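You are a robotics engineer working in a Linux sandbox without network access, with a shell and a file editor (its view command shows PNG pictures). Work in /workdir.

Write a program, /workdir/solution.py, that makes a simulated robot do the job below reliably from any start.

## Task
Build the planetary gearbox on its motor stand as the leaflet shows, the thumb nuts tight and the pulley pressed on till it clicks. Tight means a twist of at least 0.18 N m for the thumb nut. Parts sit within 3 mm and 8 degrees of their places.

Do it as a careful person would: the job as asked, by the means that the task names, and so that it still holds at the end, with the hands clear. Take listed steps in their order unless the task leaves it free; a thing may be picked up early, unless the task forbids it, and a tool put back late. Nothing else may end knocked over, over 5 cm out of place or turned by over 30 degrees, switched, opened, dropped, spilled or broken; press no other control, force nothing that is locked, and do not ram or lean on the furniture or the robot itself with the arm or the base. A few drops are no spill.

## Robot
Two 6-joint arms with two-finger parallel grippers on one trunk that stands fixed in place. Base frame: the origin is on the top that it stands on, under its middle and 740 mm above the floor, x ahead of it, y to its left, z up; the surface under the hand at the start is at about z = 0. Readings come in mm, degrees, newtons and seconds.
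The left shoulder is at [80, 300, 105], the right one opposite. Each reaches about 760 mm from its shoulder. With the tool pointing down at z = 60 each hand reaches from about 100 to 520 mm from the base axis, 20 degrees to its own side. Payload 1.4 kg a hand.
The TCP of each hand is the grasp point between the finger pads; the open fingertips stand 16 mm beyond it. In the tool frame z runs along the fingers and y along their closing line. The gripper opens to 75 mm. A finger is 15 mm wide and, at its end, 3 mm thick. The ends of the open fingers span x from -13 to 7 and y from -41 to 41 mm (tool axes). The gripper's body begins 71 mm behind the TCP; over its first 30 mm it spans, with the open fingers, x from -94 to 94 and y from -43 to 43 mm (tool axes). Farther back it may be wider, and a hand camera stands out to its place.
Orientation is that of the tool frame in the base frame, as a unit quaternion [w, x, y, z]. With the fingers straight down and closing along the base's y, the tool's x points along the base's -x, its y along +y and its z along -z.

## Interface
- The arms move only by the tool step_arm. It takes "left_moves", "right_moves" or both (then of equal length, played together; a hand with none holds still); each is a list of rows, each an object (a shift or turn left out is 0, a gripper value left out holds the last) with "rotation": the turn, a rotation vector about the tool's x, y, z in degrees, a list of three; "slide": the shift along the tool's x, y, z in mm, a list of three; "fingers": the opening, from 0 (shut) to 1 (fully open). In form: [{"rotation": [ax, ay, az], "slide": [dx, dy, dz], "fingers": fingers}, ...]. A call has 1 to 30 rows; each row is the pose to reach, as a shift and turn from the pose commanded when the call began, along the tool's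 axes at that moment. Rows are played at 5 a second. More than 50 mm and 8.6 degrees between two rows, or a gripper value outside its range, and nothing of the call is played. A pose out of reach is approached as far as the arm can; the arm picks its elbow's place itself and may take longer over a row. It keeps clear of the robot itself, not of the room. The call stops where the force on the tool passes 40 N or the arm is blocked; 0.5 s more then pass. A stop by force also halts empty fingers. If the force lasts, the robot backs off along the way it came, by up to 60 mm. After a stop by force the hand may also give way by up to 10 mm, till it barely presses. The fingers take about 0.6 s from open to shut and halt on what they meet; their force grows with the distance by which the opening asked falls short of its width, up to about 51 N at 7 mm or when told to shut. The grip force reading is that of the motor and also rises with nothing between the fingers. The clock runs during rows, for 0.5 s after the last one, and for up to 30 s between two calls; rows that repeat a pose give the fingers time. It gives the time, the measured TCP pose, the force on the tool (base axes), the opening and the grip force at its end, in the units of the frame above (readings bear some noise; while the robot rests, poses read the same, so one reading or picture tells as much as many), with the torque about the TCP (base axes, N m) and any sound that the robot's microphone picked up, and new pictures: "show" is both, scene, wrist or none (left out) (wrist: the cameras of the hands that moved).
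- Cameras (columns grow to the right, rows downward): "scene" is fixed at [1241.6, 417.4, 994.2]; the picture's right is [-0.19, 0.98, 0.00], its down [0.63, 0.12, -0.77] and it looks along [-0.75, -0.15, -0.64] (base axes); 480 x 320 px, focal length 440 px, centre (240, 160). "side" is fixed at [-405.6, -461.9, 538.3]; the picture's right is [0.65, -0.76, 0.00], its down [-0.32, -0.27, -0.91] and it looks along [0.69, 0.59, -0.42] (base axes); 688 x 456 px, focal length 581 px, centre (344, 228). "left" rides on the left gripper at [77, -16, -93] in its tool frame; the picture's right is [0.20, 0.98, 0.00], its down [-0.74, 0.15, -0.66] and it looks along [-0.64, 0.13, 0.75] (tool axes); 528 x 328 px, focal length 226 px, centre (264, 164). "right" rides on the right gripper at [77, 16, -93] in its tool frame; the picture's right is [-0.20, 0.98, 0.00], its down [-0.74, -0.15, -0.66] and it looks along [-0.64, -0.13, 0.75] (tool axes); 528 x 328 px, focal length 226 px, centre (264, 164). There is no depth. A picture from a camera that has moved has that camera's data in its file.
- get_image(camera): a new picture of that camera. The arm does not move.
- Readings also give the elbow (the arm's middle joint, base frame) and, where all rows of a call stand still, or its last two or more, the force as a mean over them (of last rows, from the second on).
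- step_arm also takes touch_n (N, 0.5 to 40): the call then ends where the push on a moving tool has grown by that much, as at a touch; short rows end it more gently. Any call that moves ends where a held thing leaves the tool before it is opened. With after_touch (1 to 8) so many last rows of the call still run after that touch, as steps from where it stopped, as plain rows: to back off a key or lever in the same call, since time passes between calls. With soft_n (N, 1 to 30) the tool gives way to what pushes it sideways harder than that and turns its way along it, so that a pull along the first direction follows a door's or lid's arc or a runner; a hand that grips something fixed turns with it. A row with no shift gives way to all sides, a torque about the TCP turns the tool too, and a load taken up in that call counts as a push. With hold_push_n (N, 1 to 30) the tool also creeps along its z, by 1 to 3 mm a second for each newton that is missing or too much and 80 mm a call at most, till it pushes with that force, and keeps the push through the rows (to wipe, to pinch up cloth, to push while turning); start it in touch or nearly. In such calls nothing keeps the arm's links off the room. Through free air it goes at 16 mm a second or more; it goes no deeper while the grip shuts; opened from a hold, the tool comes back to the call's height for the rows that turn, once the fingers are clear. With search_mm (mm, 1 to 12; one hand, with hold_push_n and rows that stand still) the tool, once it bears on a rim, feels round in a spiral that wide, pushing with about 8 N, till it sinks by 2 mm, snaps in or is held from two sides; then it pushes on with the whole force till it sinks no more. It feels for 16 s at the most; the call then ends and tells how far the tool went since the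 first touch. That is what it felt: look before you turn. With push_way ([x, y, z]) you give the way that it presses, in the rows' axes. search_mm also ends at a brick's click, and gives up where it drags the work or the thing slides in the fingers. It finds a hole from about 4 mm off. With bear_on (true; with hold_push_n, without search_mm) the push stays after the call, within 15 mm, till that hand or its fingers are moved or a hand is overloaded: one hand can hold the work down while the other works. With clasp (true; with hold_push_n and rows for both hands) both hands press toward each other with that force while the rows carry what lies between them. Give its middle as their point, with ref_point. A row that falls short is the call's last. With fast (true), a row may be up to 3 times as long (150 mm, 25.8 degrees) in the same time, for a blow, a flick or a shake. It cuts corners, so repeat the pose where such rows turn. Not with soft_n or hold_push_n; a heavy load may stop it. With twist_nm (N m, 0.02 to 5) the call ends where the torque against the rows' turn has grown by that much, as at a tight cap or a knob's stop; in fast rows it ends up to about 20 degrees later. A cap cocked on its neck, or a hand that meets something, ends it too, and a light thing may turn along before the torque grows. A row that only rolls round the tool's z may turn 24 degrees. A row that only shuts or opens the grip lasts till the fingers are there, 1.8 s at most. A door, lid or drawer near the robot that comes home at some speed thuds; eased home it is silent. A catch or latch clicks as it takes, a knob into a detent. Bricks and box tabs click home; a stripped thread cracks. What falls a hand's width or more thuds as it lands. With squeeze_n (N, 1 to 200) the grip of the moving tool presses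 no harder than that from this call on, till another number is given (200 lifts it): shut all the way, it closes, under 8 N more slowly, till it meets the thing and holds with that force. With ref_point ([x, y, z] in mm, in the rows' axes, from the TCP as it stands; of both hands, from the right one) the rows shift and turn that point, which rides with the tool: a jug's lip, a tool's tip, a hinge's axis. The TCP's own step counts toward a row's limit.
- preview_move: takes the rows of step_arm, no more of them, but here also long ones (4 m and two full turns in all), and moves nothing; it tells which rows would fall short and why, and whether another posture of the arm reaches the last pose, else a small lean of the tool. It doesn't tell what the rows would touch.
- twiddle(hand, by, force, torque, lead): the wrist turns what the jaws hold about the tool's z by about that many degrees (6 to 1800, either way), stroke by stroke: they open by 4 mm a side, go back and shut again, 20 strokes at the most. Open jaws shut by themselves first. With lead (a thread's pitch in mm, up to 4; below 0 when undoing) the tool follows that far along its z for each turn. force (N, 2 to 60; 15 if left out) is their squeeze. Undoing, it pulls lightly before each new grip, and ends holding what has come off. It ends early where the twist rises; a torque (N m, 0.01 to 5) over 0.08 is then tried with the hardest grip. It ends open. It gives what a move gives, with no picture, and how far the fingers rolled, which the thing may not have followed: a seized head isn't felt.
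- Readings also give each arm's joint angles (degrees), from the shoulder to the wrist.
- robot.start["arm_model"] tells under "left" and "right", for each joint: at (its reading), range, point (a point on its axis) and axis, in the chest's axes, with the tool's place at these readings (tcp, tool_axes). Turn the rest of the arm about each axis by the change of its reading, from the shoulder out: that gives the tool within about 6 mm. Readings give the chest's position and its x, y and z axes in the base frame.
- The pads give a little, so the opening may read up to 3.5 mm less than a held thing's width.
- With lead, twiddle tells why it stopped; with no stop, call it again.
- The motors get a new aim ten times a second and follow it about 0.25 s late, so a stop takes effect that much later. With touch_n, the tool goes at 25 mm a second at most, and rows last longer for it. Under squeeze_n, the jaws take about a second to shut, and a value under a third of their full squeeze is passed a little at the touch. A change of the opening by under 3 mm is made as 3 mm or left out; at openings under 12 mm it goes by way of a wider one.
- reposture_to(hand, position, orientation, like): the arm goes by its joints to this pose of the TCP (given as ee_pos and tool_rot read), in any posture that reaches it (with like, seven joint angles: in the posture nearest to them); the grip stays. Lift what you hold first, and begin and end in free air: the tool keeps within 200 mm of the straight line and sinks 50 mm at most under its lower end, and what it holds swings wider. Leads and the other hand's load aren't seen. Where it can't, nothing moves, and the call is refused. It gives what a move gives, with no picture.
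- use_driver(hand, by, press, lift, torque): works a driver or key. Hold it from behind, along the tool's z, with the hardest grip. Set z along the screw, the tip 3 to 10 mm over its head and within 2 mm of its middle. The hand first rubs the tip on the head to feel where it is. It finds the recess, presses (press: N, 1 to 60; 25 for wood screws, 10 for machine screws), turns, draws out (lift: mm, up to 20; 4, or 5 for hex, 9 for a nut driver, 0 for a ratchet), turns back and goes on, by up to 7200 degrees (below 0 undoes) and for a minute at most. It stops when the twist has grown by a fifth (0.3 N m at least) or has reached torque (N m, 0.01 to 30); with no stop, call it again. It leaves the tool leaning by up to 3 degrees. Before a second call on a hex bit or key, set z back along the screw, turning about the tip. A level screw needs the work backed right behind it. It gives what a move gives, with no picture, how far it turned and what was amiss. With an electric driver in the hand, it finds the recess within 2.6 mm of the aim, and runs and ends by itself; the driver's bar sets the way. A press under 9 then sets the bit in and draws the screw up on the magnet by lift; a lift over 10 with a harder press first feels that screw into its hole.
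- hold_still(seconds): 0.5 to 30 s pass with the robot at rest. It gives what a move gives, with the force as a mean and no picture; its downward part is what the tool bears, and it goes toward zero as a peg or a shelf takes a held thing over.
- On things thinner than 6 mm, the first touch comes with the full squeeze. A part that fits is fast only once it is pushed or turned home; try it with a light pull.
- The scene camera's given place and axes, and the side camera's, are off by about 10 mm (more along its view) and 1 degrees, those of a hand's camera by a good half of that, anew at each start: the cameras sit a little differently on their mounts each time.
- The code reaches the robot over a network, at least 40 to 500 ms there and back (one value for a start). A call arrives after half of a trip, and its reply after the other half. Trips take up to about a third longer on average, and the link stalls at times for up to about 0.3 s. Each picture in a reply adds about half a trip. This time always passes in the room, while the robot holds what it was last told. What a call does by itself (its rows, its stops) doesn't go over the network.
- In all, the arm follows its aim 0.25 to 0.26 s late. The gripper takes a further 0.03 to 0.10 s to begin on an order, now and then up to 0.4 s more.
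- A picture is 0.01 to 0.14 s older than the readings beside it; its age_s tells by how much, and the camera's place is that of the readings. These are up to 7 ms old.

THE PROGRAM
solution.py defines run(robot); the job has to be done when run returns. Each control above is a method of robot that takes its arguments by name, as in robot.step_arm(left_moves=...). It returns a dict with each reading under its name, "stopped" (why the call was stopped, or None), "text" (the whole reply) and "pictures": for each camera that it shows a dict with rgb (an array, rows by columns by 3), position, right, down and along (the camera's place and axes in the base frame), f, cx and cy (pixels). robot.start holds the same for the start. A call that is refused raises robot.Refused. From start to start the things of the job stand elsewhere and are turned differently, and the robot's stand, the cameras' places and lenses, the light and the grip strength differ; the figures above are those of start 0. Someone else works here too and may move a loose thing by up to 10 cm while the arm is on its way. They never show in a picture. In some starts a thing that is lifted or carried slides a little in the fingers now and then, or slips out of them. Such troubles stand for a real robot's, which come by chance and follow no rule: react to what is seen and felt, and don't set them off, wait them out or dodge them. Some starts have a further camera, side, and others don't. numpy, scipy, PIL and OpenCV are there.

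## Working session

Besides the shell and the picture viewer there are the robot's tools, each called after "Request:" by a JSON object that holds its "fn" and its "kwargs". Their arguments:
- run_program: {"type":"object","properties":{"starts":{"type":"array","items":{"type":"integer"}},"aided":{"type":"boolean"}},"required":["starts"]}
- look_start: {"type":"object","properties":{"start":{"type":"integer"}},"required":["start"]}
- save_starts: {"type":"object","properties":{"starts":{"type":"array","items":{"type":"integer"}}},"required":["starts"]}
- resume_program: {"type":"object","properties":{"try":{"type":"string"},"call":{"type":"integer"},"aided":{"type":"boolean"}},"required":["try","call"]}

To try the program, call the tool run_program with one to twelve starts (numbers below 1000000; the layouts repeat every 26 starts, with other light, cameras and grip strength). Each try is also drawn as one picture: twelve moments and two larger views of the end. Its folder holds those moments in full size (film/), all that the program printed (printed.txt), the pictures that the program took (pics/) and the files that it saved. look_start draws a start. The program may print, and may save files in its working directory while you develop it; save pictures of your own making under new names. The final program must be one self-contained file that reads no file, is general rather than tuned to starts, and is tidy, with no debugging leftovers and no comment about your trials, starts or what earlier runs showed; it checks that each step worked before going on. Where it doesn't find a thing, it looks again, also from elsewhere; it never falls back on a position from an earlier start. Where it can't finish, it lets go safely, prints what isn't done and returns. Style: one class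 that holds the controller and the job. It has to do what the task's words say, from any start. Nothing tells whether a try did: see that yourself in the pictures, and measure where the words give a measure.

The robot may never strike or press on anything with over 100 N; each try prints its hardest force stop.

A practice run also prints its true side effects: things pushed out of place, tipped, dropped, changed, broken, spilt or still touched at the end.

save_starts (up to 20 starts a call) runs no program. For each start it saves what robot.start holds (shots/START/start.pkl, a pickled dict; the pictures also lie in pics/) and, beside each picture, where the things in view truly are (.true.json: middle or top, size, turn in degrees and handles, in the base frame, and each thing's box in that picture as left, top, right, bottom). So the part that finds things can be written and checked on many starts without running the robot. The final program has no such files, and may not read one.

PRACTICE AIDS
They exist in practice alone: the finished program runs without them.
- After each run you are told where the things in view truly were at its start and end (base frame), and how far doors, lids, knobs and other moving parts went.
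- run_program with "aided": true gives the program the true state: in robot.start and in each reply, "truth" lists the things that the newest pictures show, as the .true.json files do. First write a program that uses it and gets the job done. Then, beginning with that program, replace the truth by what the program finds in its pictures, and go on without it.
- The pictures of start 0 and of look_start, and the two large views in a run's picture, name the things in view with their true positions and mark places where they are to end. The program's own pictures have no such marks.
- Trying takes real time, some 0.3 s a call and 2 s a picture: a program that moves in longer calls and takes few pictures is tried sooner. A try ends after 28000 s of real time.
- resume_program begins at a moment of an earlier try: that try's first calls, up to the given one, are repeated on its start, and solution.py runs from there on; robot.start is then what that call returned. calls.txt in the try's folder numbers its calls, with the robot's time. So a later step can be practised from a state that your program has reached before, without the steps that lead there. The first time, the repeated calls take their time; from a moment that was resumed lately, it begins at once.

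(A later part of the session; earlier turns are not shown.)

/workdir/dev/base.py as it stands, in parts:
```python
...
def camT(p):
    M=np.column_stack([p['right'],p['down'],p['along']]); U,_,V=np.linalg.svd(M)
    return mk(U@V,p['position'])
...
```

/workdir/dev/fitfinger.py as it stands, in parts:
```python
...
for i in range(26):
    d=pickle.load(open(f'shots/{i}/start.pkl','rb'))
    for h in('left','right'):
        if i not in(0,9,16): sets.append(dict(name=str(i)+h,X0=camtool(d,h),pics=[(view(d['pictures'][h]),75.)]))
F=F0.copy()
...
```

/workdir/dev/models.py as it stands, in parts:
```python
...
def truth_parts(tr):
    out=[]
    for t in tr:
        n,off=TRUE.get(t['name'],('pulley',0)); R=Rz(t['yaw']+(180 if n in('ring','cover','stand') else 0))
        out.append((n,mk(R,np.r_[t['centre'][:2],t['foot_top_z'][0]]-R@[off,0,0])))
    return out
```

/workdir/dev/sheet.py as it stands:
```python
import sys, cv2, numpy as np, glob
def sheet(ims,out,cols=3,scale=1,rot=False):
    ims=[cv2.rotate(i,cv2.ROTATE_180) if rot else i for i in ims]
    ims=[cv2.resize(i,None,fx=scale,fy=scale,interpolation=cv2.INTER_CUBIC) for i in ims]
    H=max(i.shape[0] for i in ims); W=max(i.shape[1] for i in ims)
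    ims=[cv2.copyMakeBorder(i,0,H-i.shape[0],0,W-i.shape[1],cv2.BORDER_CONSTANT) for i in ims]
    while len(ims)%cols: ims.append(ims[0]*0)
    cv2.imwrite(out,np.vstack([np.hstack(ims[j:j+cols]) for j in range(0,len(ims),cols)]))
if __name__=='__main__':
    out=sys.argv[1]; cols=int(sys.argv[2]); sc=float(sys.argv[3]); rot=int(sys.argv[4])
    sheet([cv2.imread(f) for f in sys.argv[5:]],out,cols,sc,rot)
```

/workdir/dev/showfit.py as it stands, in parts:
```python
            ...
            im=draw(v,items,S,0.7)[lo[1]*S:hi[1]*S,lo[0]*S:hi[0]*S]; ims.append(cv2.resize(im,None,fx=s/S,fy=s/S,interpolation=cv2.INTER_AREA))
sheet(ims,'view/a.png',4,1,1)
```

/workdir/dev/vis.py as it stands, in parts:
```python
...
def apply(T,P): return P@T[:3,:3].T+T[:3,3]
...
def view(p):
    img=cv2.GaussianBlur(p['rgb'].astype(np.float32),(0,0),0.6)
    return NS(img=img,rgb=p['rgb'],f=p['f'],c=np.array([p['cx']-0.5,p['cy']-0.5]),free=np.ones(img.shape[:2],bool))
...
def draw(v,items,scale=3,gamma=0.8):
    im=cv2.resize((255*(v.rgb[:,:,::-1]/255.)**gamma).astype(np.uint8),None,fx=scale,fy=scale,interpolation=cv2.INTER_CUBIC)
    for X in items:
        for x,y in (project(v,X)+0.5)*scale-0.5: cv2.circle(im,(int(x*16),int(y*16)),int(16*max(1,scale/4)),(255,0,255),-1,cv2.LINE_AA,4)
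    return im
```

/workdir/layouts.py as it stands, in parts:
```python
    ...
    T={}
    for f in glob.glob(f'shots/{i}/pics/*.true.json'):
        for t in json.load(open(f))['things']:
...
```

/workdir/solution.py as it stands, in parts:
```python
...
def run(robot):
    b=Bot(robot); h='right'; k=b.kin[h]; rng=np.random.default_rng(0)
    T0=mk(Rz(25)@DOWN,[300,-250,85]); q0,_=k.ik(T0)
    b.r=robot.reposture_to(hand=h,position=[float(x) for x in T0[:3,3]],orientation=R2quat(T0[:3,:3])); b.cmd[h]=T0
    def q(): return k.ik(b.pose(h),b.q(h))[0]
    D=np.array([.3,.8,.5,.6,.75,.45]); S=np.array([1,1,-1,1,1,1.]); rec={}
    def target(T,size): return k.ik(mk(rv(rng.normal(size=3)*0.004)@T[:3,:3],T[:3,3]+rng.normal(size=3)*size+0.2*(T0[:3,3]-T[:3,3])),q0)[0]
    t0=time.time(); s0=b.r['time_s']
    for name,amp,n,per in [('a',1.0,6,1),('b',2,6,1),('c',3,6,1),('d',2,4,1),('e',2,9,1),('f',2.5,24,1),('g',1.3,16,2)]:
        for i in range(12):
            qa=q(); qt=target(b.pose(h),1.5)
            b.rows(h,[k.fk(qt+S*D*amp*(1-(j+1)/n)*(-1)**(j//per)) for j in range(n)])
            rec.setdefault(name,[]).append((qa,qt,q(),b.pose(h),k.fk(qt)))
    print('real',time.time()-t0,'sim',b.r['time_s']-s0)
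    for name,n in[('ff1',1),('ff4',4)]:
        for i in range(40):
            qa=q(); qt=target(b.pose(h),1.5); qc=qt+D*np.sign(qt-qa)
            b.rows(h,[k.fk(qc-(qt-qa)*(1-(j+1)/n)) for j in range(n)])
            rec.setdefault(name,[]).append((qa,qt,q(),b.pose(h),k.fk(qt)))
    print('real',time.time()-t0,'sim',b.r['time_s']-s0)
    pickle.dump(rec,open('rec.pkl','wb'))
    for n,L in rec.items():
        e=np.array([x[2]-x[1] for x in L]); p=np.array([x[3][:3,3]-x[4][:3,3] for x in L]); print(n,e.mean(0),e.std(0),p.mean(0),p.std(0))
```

```bash
cd /workdir; python3 - <<'E'
s=open('solution.py').read()
s=s.replace("[340,-250,130]","[300,-250,85]").replace("[('a',1.5,12,1),('b',2.5,12,1),('c',4,12,1),('d',1.5,16,2),('e',2.5,16,2),('f',2.5,24,1),('g',1.5,30,2)]","[('a',1.0,6,1),('b',2,6,1),('c',3,6,1),('d',2,4,1),('e',2,9,1),('f',2.5,24,1),('g',1.3,16,2)]")
open('solution.py','w').write(s)
E
```

```text
(no output)
```

Request:
{"fn": "run_program", "kwargs": {"starts": [4,5]}}

```text
start 4: the program ran to its end; ended at 334 s after 165 calls; force stops 0; side effects: none; picture: runs/011_start4/film.png
truly, at the start (base frame, mm): gearbox motor stand middle [251.0, 210.0, 61.0], turned 40.0 degrees; planet carrier middle [412.0, 671.0, 12.0], turned 51.0 degrees; sun gear middle [358.0, -307.0, 7.0], turned -28.0 degrees; planet gear middle [397.0, -142.0, 7.0], turned 147.0 degrees; planet gear middle [265.0, 60.0, 7.0], turned 4.0 degrees; planet gear middle [499.0, -141.0, 7.0], turned -55.0 degrees; ring gear middle [439.0, 205.0, 12.0], turned -165.0 degrees; geared carrier plate middle [389.0, 544.0, 12.0], turned -6.0 degrees; planet carrier middle [319.0, 375.0, 12.0], turned 31.0 degrees; planet gear middle [63.0, 87.0, 7.0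], turned -85.0 degrees; planet gear middle [305.0, -232.0, 7.0], turned -131.0 degrees; planet gear middle [164.0, -260.0, 7.0], turned -61.0 degrees; ring gear middle [170.0, 407.0, 12.0], turned -90.0 degrees; output plate middle [271.0, 600.0, 18.0], turned -138.0 degrees; gearbox cover middle [457.0, -23.0, 7.0], turned -6.0 degrees; ball bearing middle [345.0, 51.0, 5.0], turned -62.0 degrees
truly, at the end (base frame, mm): gearbox motor stand middle [251.0, 210.0, 61.0], turned 40.0 degrees; planet carrier middle [412.0, 671.0, 12.0], turned 51.0 degrees; sun gear middle [358.0, -307.0, 7.0], turned -28.0 degrees; planet gear middle [397.0, -142.0, 7.0], turned 147.0 degrees; planet gear middle [265.0, 60.0, 7.0], turned 4.0 degrees; planet gear middle [499.0, -141.0, 7.0], turned -55.0 degrees; ring gear middle [439.0, 205.0, 12.0], turned -165.0 degrees; geared carrier plate middle [389.0, 544.0, 12.0], turned -6.0 degrees; planet carrier middle [319.0, 375.0, 12.0], turned 31.0 degrees; planet gear middle [63.0, 87.0, 7.0], turned -85.0 degrees; planet gear middle [305.0, -232.0, 7.0], turned -131.0 degrees; planet gear middle [164.0, -260.0, 7.0], turned -61.0 degrees; ring gear middle [170.0, 407.0, 12.0], turned -90.0 degrees; output plate middle [271.0, 600.0, 18.0], turned -138.0 degrees; gearbox cover middle [457.0, -23.0, 7.0], turned -6.0 degrees; ball bearing middle [345.0, 51.0, 5.0], turned -62.0 degrees
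real 101.93339729309082 sim 232.8
right hand out of reach, approached as far as the arm can row 1 (row 1: joint 4 at its end (1 is at the shoulder); short by 9.0 mm and 2.0 degrees)
right hand out of reach, approached as far as the arm can row 4 (row 4: joint 4 at its end (1 is at the shoulder); short by 4.0 mm and 0.0 degrees)
right hand out of reach, approached as far as the arm can row 4 (row 4: joint 4 at its end (1 is at the shoulder); short by 4.0 mm and 0.0 degrees)
real 151.68446731567383 sim 332.90000000000003
a [ 0.06  0.09  0.04 -0.09  0.02  0.02] [0.09 0.25 0.3  0.17 0.19 0.09] [ 0.08  0.22 -0.57] [1.18 0.62 0.68]
b [ 0.06  0.14  0.08 -0.01  0.03  0.09] [0.1  0.17 0.24 0.09 0.08 0.13] [-0.42  0.13 -0.8 ] [1.03 0.51 0.61]
c [0.12 0.11 0.11 0.02 0.07 0.04] [0.1  0.13 0.13 0.09 0.08 0.08] [-0.68  0.18 -0.7 ] [0.63 0.5  0.55]
d [ 0.07  0.08  0.22 -0.01  0.09 -0.02] [0.12 0.19 0.2  0.12 0.09 0.12] [-1.04 -0.24 -0.93] [0.99 0.55 0.55]
e [ 0.03  0.14  0.22 -0.13  0.04 -0.06] [0.07 0.11 0.13 0.11 0.09 0.1 ] [-0.58 -0.18 -1.29] [0.68 0.31 0.42]
f [ 0.02  0.11  0.16 -0.1   0.09 -0.03] [0.04 0.07 0.07 0.1  0.08 0.08] [-0.37 -0.3  -0.97] [0.32 0.22 0.25]
g [ 0.04  0.13  0.13 -0.02 -0.02 -0.07] [0.05 0.16 0.13 0.12 0.07 0.11] [-0.59  0.04 -0.85] [0.39 0.3  0.49]
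ff1 [-0.33 -0.82  1.26 -0.32 -0.58 -0.46] [0.39 0.81 0.9  0.27 0.73 0.49] [-4.15 -0.55 -0.15] [3.14 2.04 1.46]
ff4 [-0.88 -1.24  3.85 -0.49 -0.83 -1.68] [0.27 0.52 0.52 0.13 0.51 0.66] [-13.99   1.46  -1.01] [2.09 2.21 1.02]

start 5: the program ran to its end; ended at 381 s after 165 calls; force stops 0; side effects: none; picture: runs/011_start5/film.png
truly, at the start (base frame, mm): gearbox motor stand middle [350.0, 149.0, 61.0], turned -93.0 degrees; planet carrier middle [299.0, 470.0, 12.0], turned 81.0 degrees; sun gear middle [310.0, -295.0, 7.0], turned -133.0 degrees; planet gear middle [335.0, -21.0, 7.0], turned 60.0 degrees; planet gear middle [380.0, -363.0, 7.0], turned 124.0 degrees; planet gear middle [396.0, -259.0, 7.0], turned -7.0 degrees; ring gear middle [457.0, 352.0, 12.0], turned 0.0 degrees; geared carrier plate middle [276.0, 608.0, 12.0], turned 104.0 degrees; planet carrier middle [181.0, 455.0, 12.0], turned -175.0 degrees; planet gear middle [128.0, 61.0, 7.0], turned 90.0 degrees; planet gear middle [229.0, 54.0, 7.0], turned -43.0 degrees; planet gear middle [184.0, -134.0, 7.0], turned -27.0 degrees; ring gear middle [283.0, 291.0, 12.0], turned -90.0 degrees; output plate middle [87.0, 151.0, 18.0], turned 82.0 degrees; gearbox cover middle [524.0, -13.0, 7.0], turned 123.0 degrees; ball bearing middle [512.0, -334.0, 5.0], turned 37.0 degrees
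truly, at the end (base frame, mm): gearbox motor stand middle [350.0, 149.0, 61.0], turned -93.0 degrees; planet carrier middle [299.0, 470.0, 12.0], turned 81.0 degrees; sun gear middle [310.0, -295.0, 7.0], turned -133.0 degrees; planet gear middle [335.0, -21.0, 7.0], turned 60.0 degrees; planet gear middle [380.0, -363.0, 7.0], turned 124.0 degrees; planet gear middle [396.0, -259.0, 7.0], turned -7.0 degrees; ring gear middle [457.0, 352.0, 12.0], turned 0.0 degrees; geared carrier plate middle [276.0, 608.0, 12.0], turned 104.0 degrees; planet carrier middle [181.0, 455.0, 12.0], turned -175.0 degrees; planet gear middle [128.0, 61.0, 7.0], turned 90.0 degrees; planet gear middle [229.0, 54.0, 7.0], turned -43.0 degrees; planet gear middle [184.0, -134.0, 7.0], turned -27.0 degrees; ring gear middle [283.0, 291.0, 12.0], turned -90.0 degrees; output plate middle [87.0, 151.0, 18.0], turned 82.0 degrees; gearbox cover middle [524.0, -13.0, 7.0], turned 123.0 degrees; ball bearing middle [512.0, -334.0, 5.0], turned 37.0 degrees
real 111.16002631187439 sim 256.8
right hand out of reach, approached as far as the arm can row 4 (row 4: joint 4 at its end (1 is at the shoulder); short by 3.0 mm and 0.0 degrees)
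real 166.5807228088379 sim 379.0
a [ 0.04  0.09  0.04 -0.11  0.01  0.08] [0.1  0.18 0.24 0.19 0.05 0.16] [ 0.21  0.27 -0.55] [0.8  0.48 0.76]
b [ 0.04  0.19 -0.01 -0.01  0.06  0.1 ] [0.07 0.14 0.16 0.09 0.08 0.15] [-0.02  0.07 -0.7 ] [0.56 0.29 0.4 ]
c [ 0.04  0.19 -0.04  0.05 -0.04 -0.05] [0.05 0.12 0.12 0.1  0.08 0.08] [-0.12  0.23 -0.54] [0.6  0.24 0.3 ]
d [0.09 0.14 0.09 0.03 0.02 0.  ] [0.17 0.22 0.18 0.15 0.09 0.15] [-0.65  0.18 -0.73] [0.63 0.64 0.42]
e [ 0.08  0.22  0.    0.01 -0.01  0.02] [0.06 0.13 0.13 0.07 0.07 0.12] [-0.24  0.31 -0.84] [0.5  0.22 0.27]
f [ 0.05  0.19 -0.01  0.01  0.03  0.07] [0.05 0.07 0.1  0.11 0.04 0.06] [-0.12  0.17 -0.7 ] [0.3  0.28 0.33]
g [ 0.11  0.2  -0.04 -0.    0.04  0.07] [0.09 0.16 0.12 0.06 0.09 0.12] [ 0.02  0.44 -0.7 ] [0.4  0.46 0.43]
ff1 [ 0.08  0.06  0.12 -0.06  0.02  0.11] [0.15 0.2  0.32 0.19 0.37 0.17] [-0.43  0.27 -0.58] [1.03 1.28 0.74]
ff4 [ 0.02 -0.13  0.68 -0.57  0.07  0.07] [0.13 0.14 0.29 0.24 0.3  0.17] [-1.04 -0.34 -2.07] [1.31 1.04 0.94]
```

```bash
cd /workdir; python3 - <<'E'
import sys; sys.path.insert(0,'dev')
from hand import *
import glob
from sheet import sheet
B=np.array([[60,300],[60,-300]])
for i in range(26):
    L=[]
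    for f in glob.glob(f'shots/{i}/pics/*.true.json'):
        for t in json.load(open(f))['things']:
            if not any(np.linalg.norm(np.subtract(t['centre'],s['centre']))<8 for s in L): L.append(t)
    P=truth_parts(L); d=np.array([np.linalg.norm(B-W[:2,3],axis=1) for n,W in P]); m=d.min(1); o=np.argsort(-m)[:2]
    st=[k for k,(n,W) in enumerate(P) if n=='stand'][0]
    print(i,len(L),'stand',d[st].round(),'far',[(P[k][0],int(m[k])) for k in o],'near',P[m.argmin()][0],int(m.min()),'mast',int(min(np.linalg.norm(W[:2,3]) for n,W in P)),'n>480',(d[:,d[st].argmin()]>480).sum())
ims=[]
for i in(0,3,8,23,14,6):
    d=pickle.load(open(f'shots/{i}/start.pkl','rb'))
    for c in('scene','side'):
        p=d['pictures'][c]; v=view(p); T=inv(camT(p))
        im=draw(v,[apply(T,np.array([[x,0,z] for z in range(0,801,100) for x in(0,-100,-200)],float))],1); ims.append(cv2.resize(im,(480,320)))
sheet(ims,'view/a.png',4,1,0)
E
```

```text
0 16 stand [218. 549.] far [('bearing', 465), ('carrier', 424)] near geared 149 mast 203 n>480 3
1 16 stand [300. 534.] far [('planet', 517), ('geared', 511)] near planet 119 mast 102 n>480 4
2 16 stand [377. 512.] far [('sun', 547), ('geared', 435)] near planet 109 mast 213 n>480 4
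3 16 stand [502. 193.] far [('geared', 575), ('carrier', 573)] near planet 117 mast 113 n>480 5
4 16 stand [216. 554.] far [('carrier', 503), ('cover', 489)] near planet 111 mast 107 n>480 7
5 16 stand [331. 525.] far [('cover', 545), ('bearing', 453)] near output 158 mast 141 n>480 5
6 16 stand [289. 525.] far [('carrier', 673), ('ring', 553)] near planet 108 mast 127 n>480 5
7 16 stand [403. 571.] far [('cover', 549), ('output', 434)] near carrier 124 mast 153 n>480 6
8 16 stand [361. 335.] far [('carrier', 661), ('carrier', 557)] near planet 90 mast 98 n>480 4
9 16 stand [303. 564.] far [('carrier', 479), ('bearing', 464)] near planet 153 mast 167 n>480 4
10 16 stand [370. 514.] far [('cover', 471), ('carrier', 440)] near ring 152 mast 173 n>480 4
11 16 stand [359. 457.] far [('planet', 517), ('cover', 426)] near planet 131 mast 144 n>480 6
12 16 stand [263. 586.] far [('carrier', 550), ('sun', 527)] near planet 160 mast 203 n>480 7
13 16 stand [306. 507.] far [('carrier', 627), ('output', 550)] near bearing 114 mast 120 n>480 6
14 16 stand [332. 621.] far [('sun', 641), ('planet', 583)] near output 148 mast 117 n>480 3
15 16 stand [311. 594.] far [('output', 510), ('carrier', 506)] near planet 155 mast 94 n>480 6
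16 16 stand [396. 567.] far [('planet', 516), ('cover', 508)] near planet 115 mast 237 n>480 6
17 16 stand [168. 607.] far [('carrier', 424), ('cover', 419)] near planet 117 mast 87 n>480 1
18 16 stand [387. 520.] far [('planet', 560), ('cover', 517)] near ring 164 mast 182 n>480 6
19 16 stand [393. 630.] far [('carrier', 540), ('cover', 495)] near geared 163 mast 194 n>480 5
20 16 stand [352. 501.] far [('cover', 515), ('carrier', 440)] near output 208 mast 155 n>480 4
21 16 stand [388. 484.] far [('cover', 578), ('bearing', 545)] near geared 179 mast 120 n>480 4
22 16 stand [274. 581.] far [('geared', 485), ('planet', 474)] near carrier 140 mast 188 n>480 6
23 16 stand [415. 450.] far [('carrier', 739), ('carrier', 654)] near planet 143 mast 97 n>480 7
24 16 stand [418. 515.] far [('bearing', 612), ('planet', 560)] near planet 138 mast 149 n>480 5
25 16 stand [376. 470.] far [('cover', 564), ('carrier', 468)] near planet 143 mast 212 n>480 5
```

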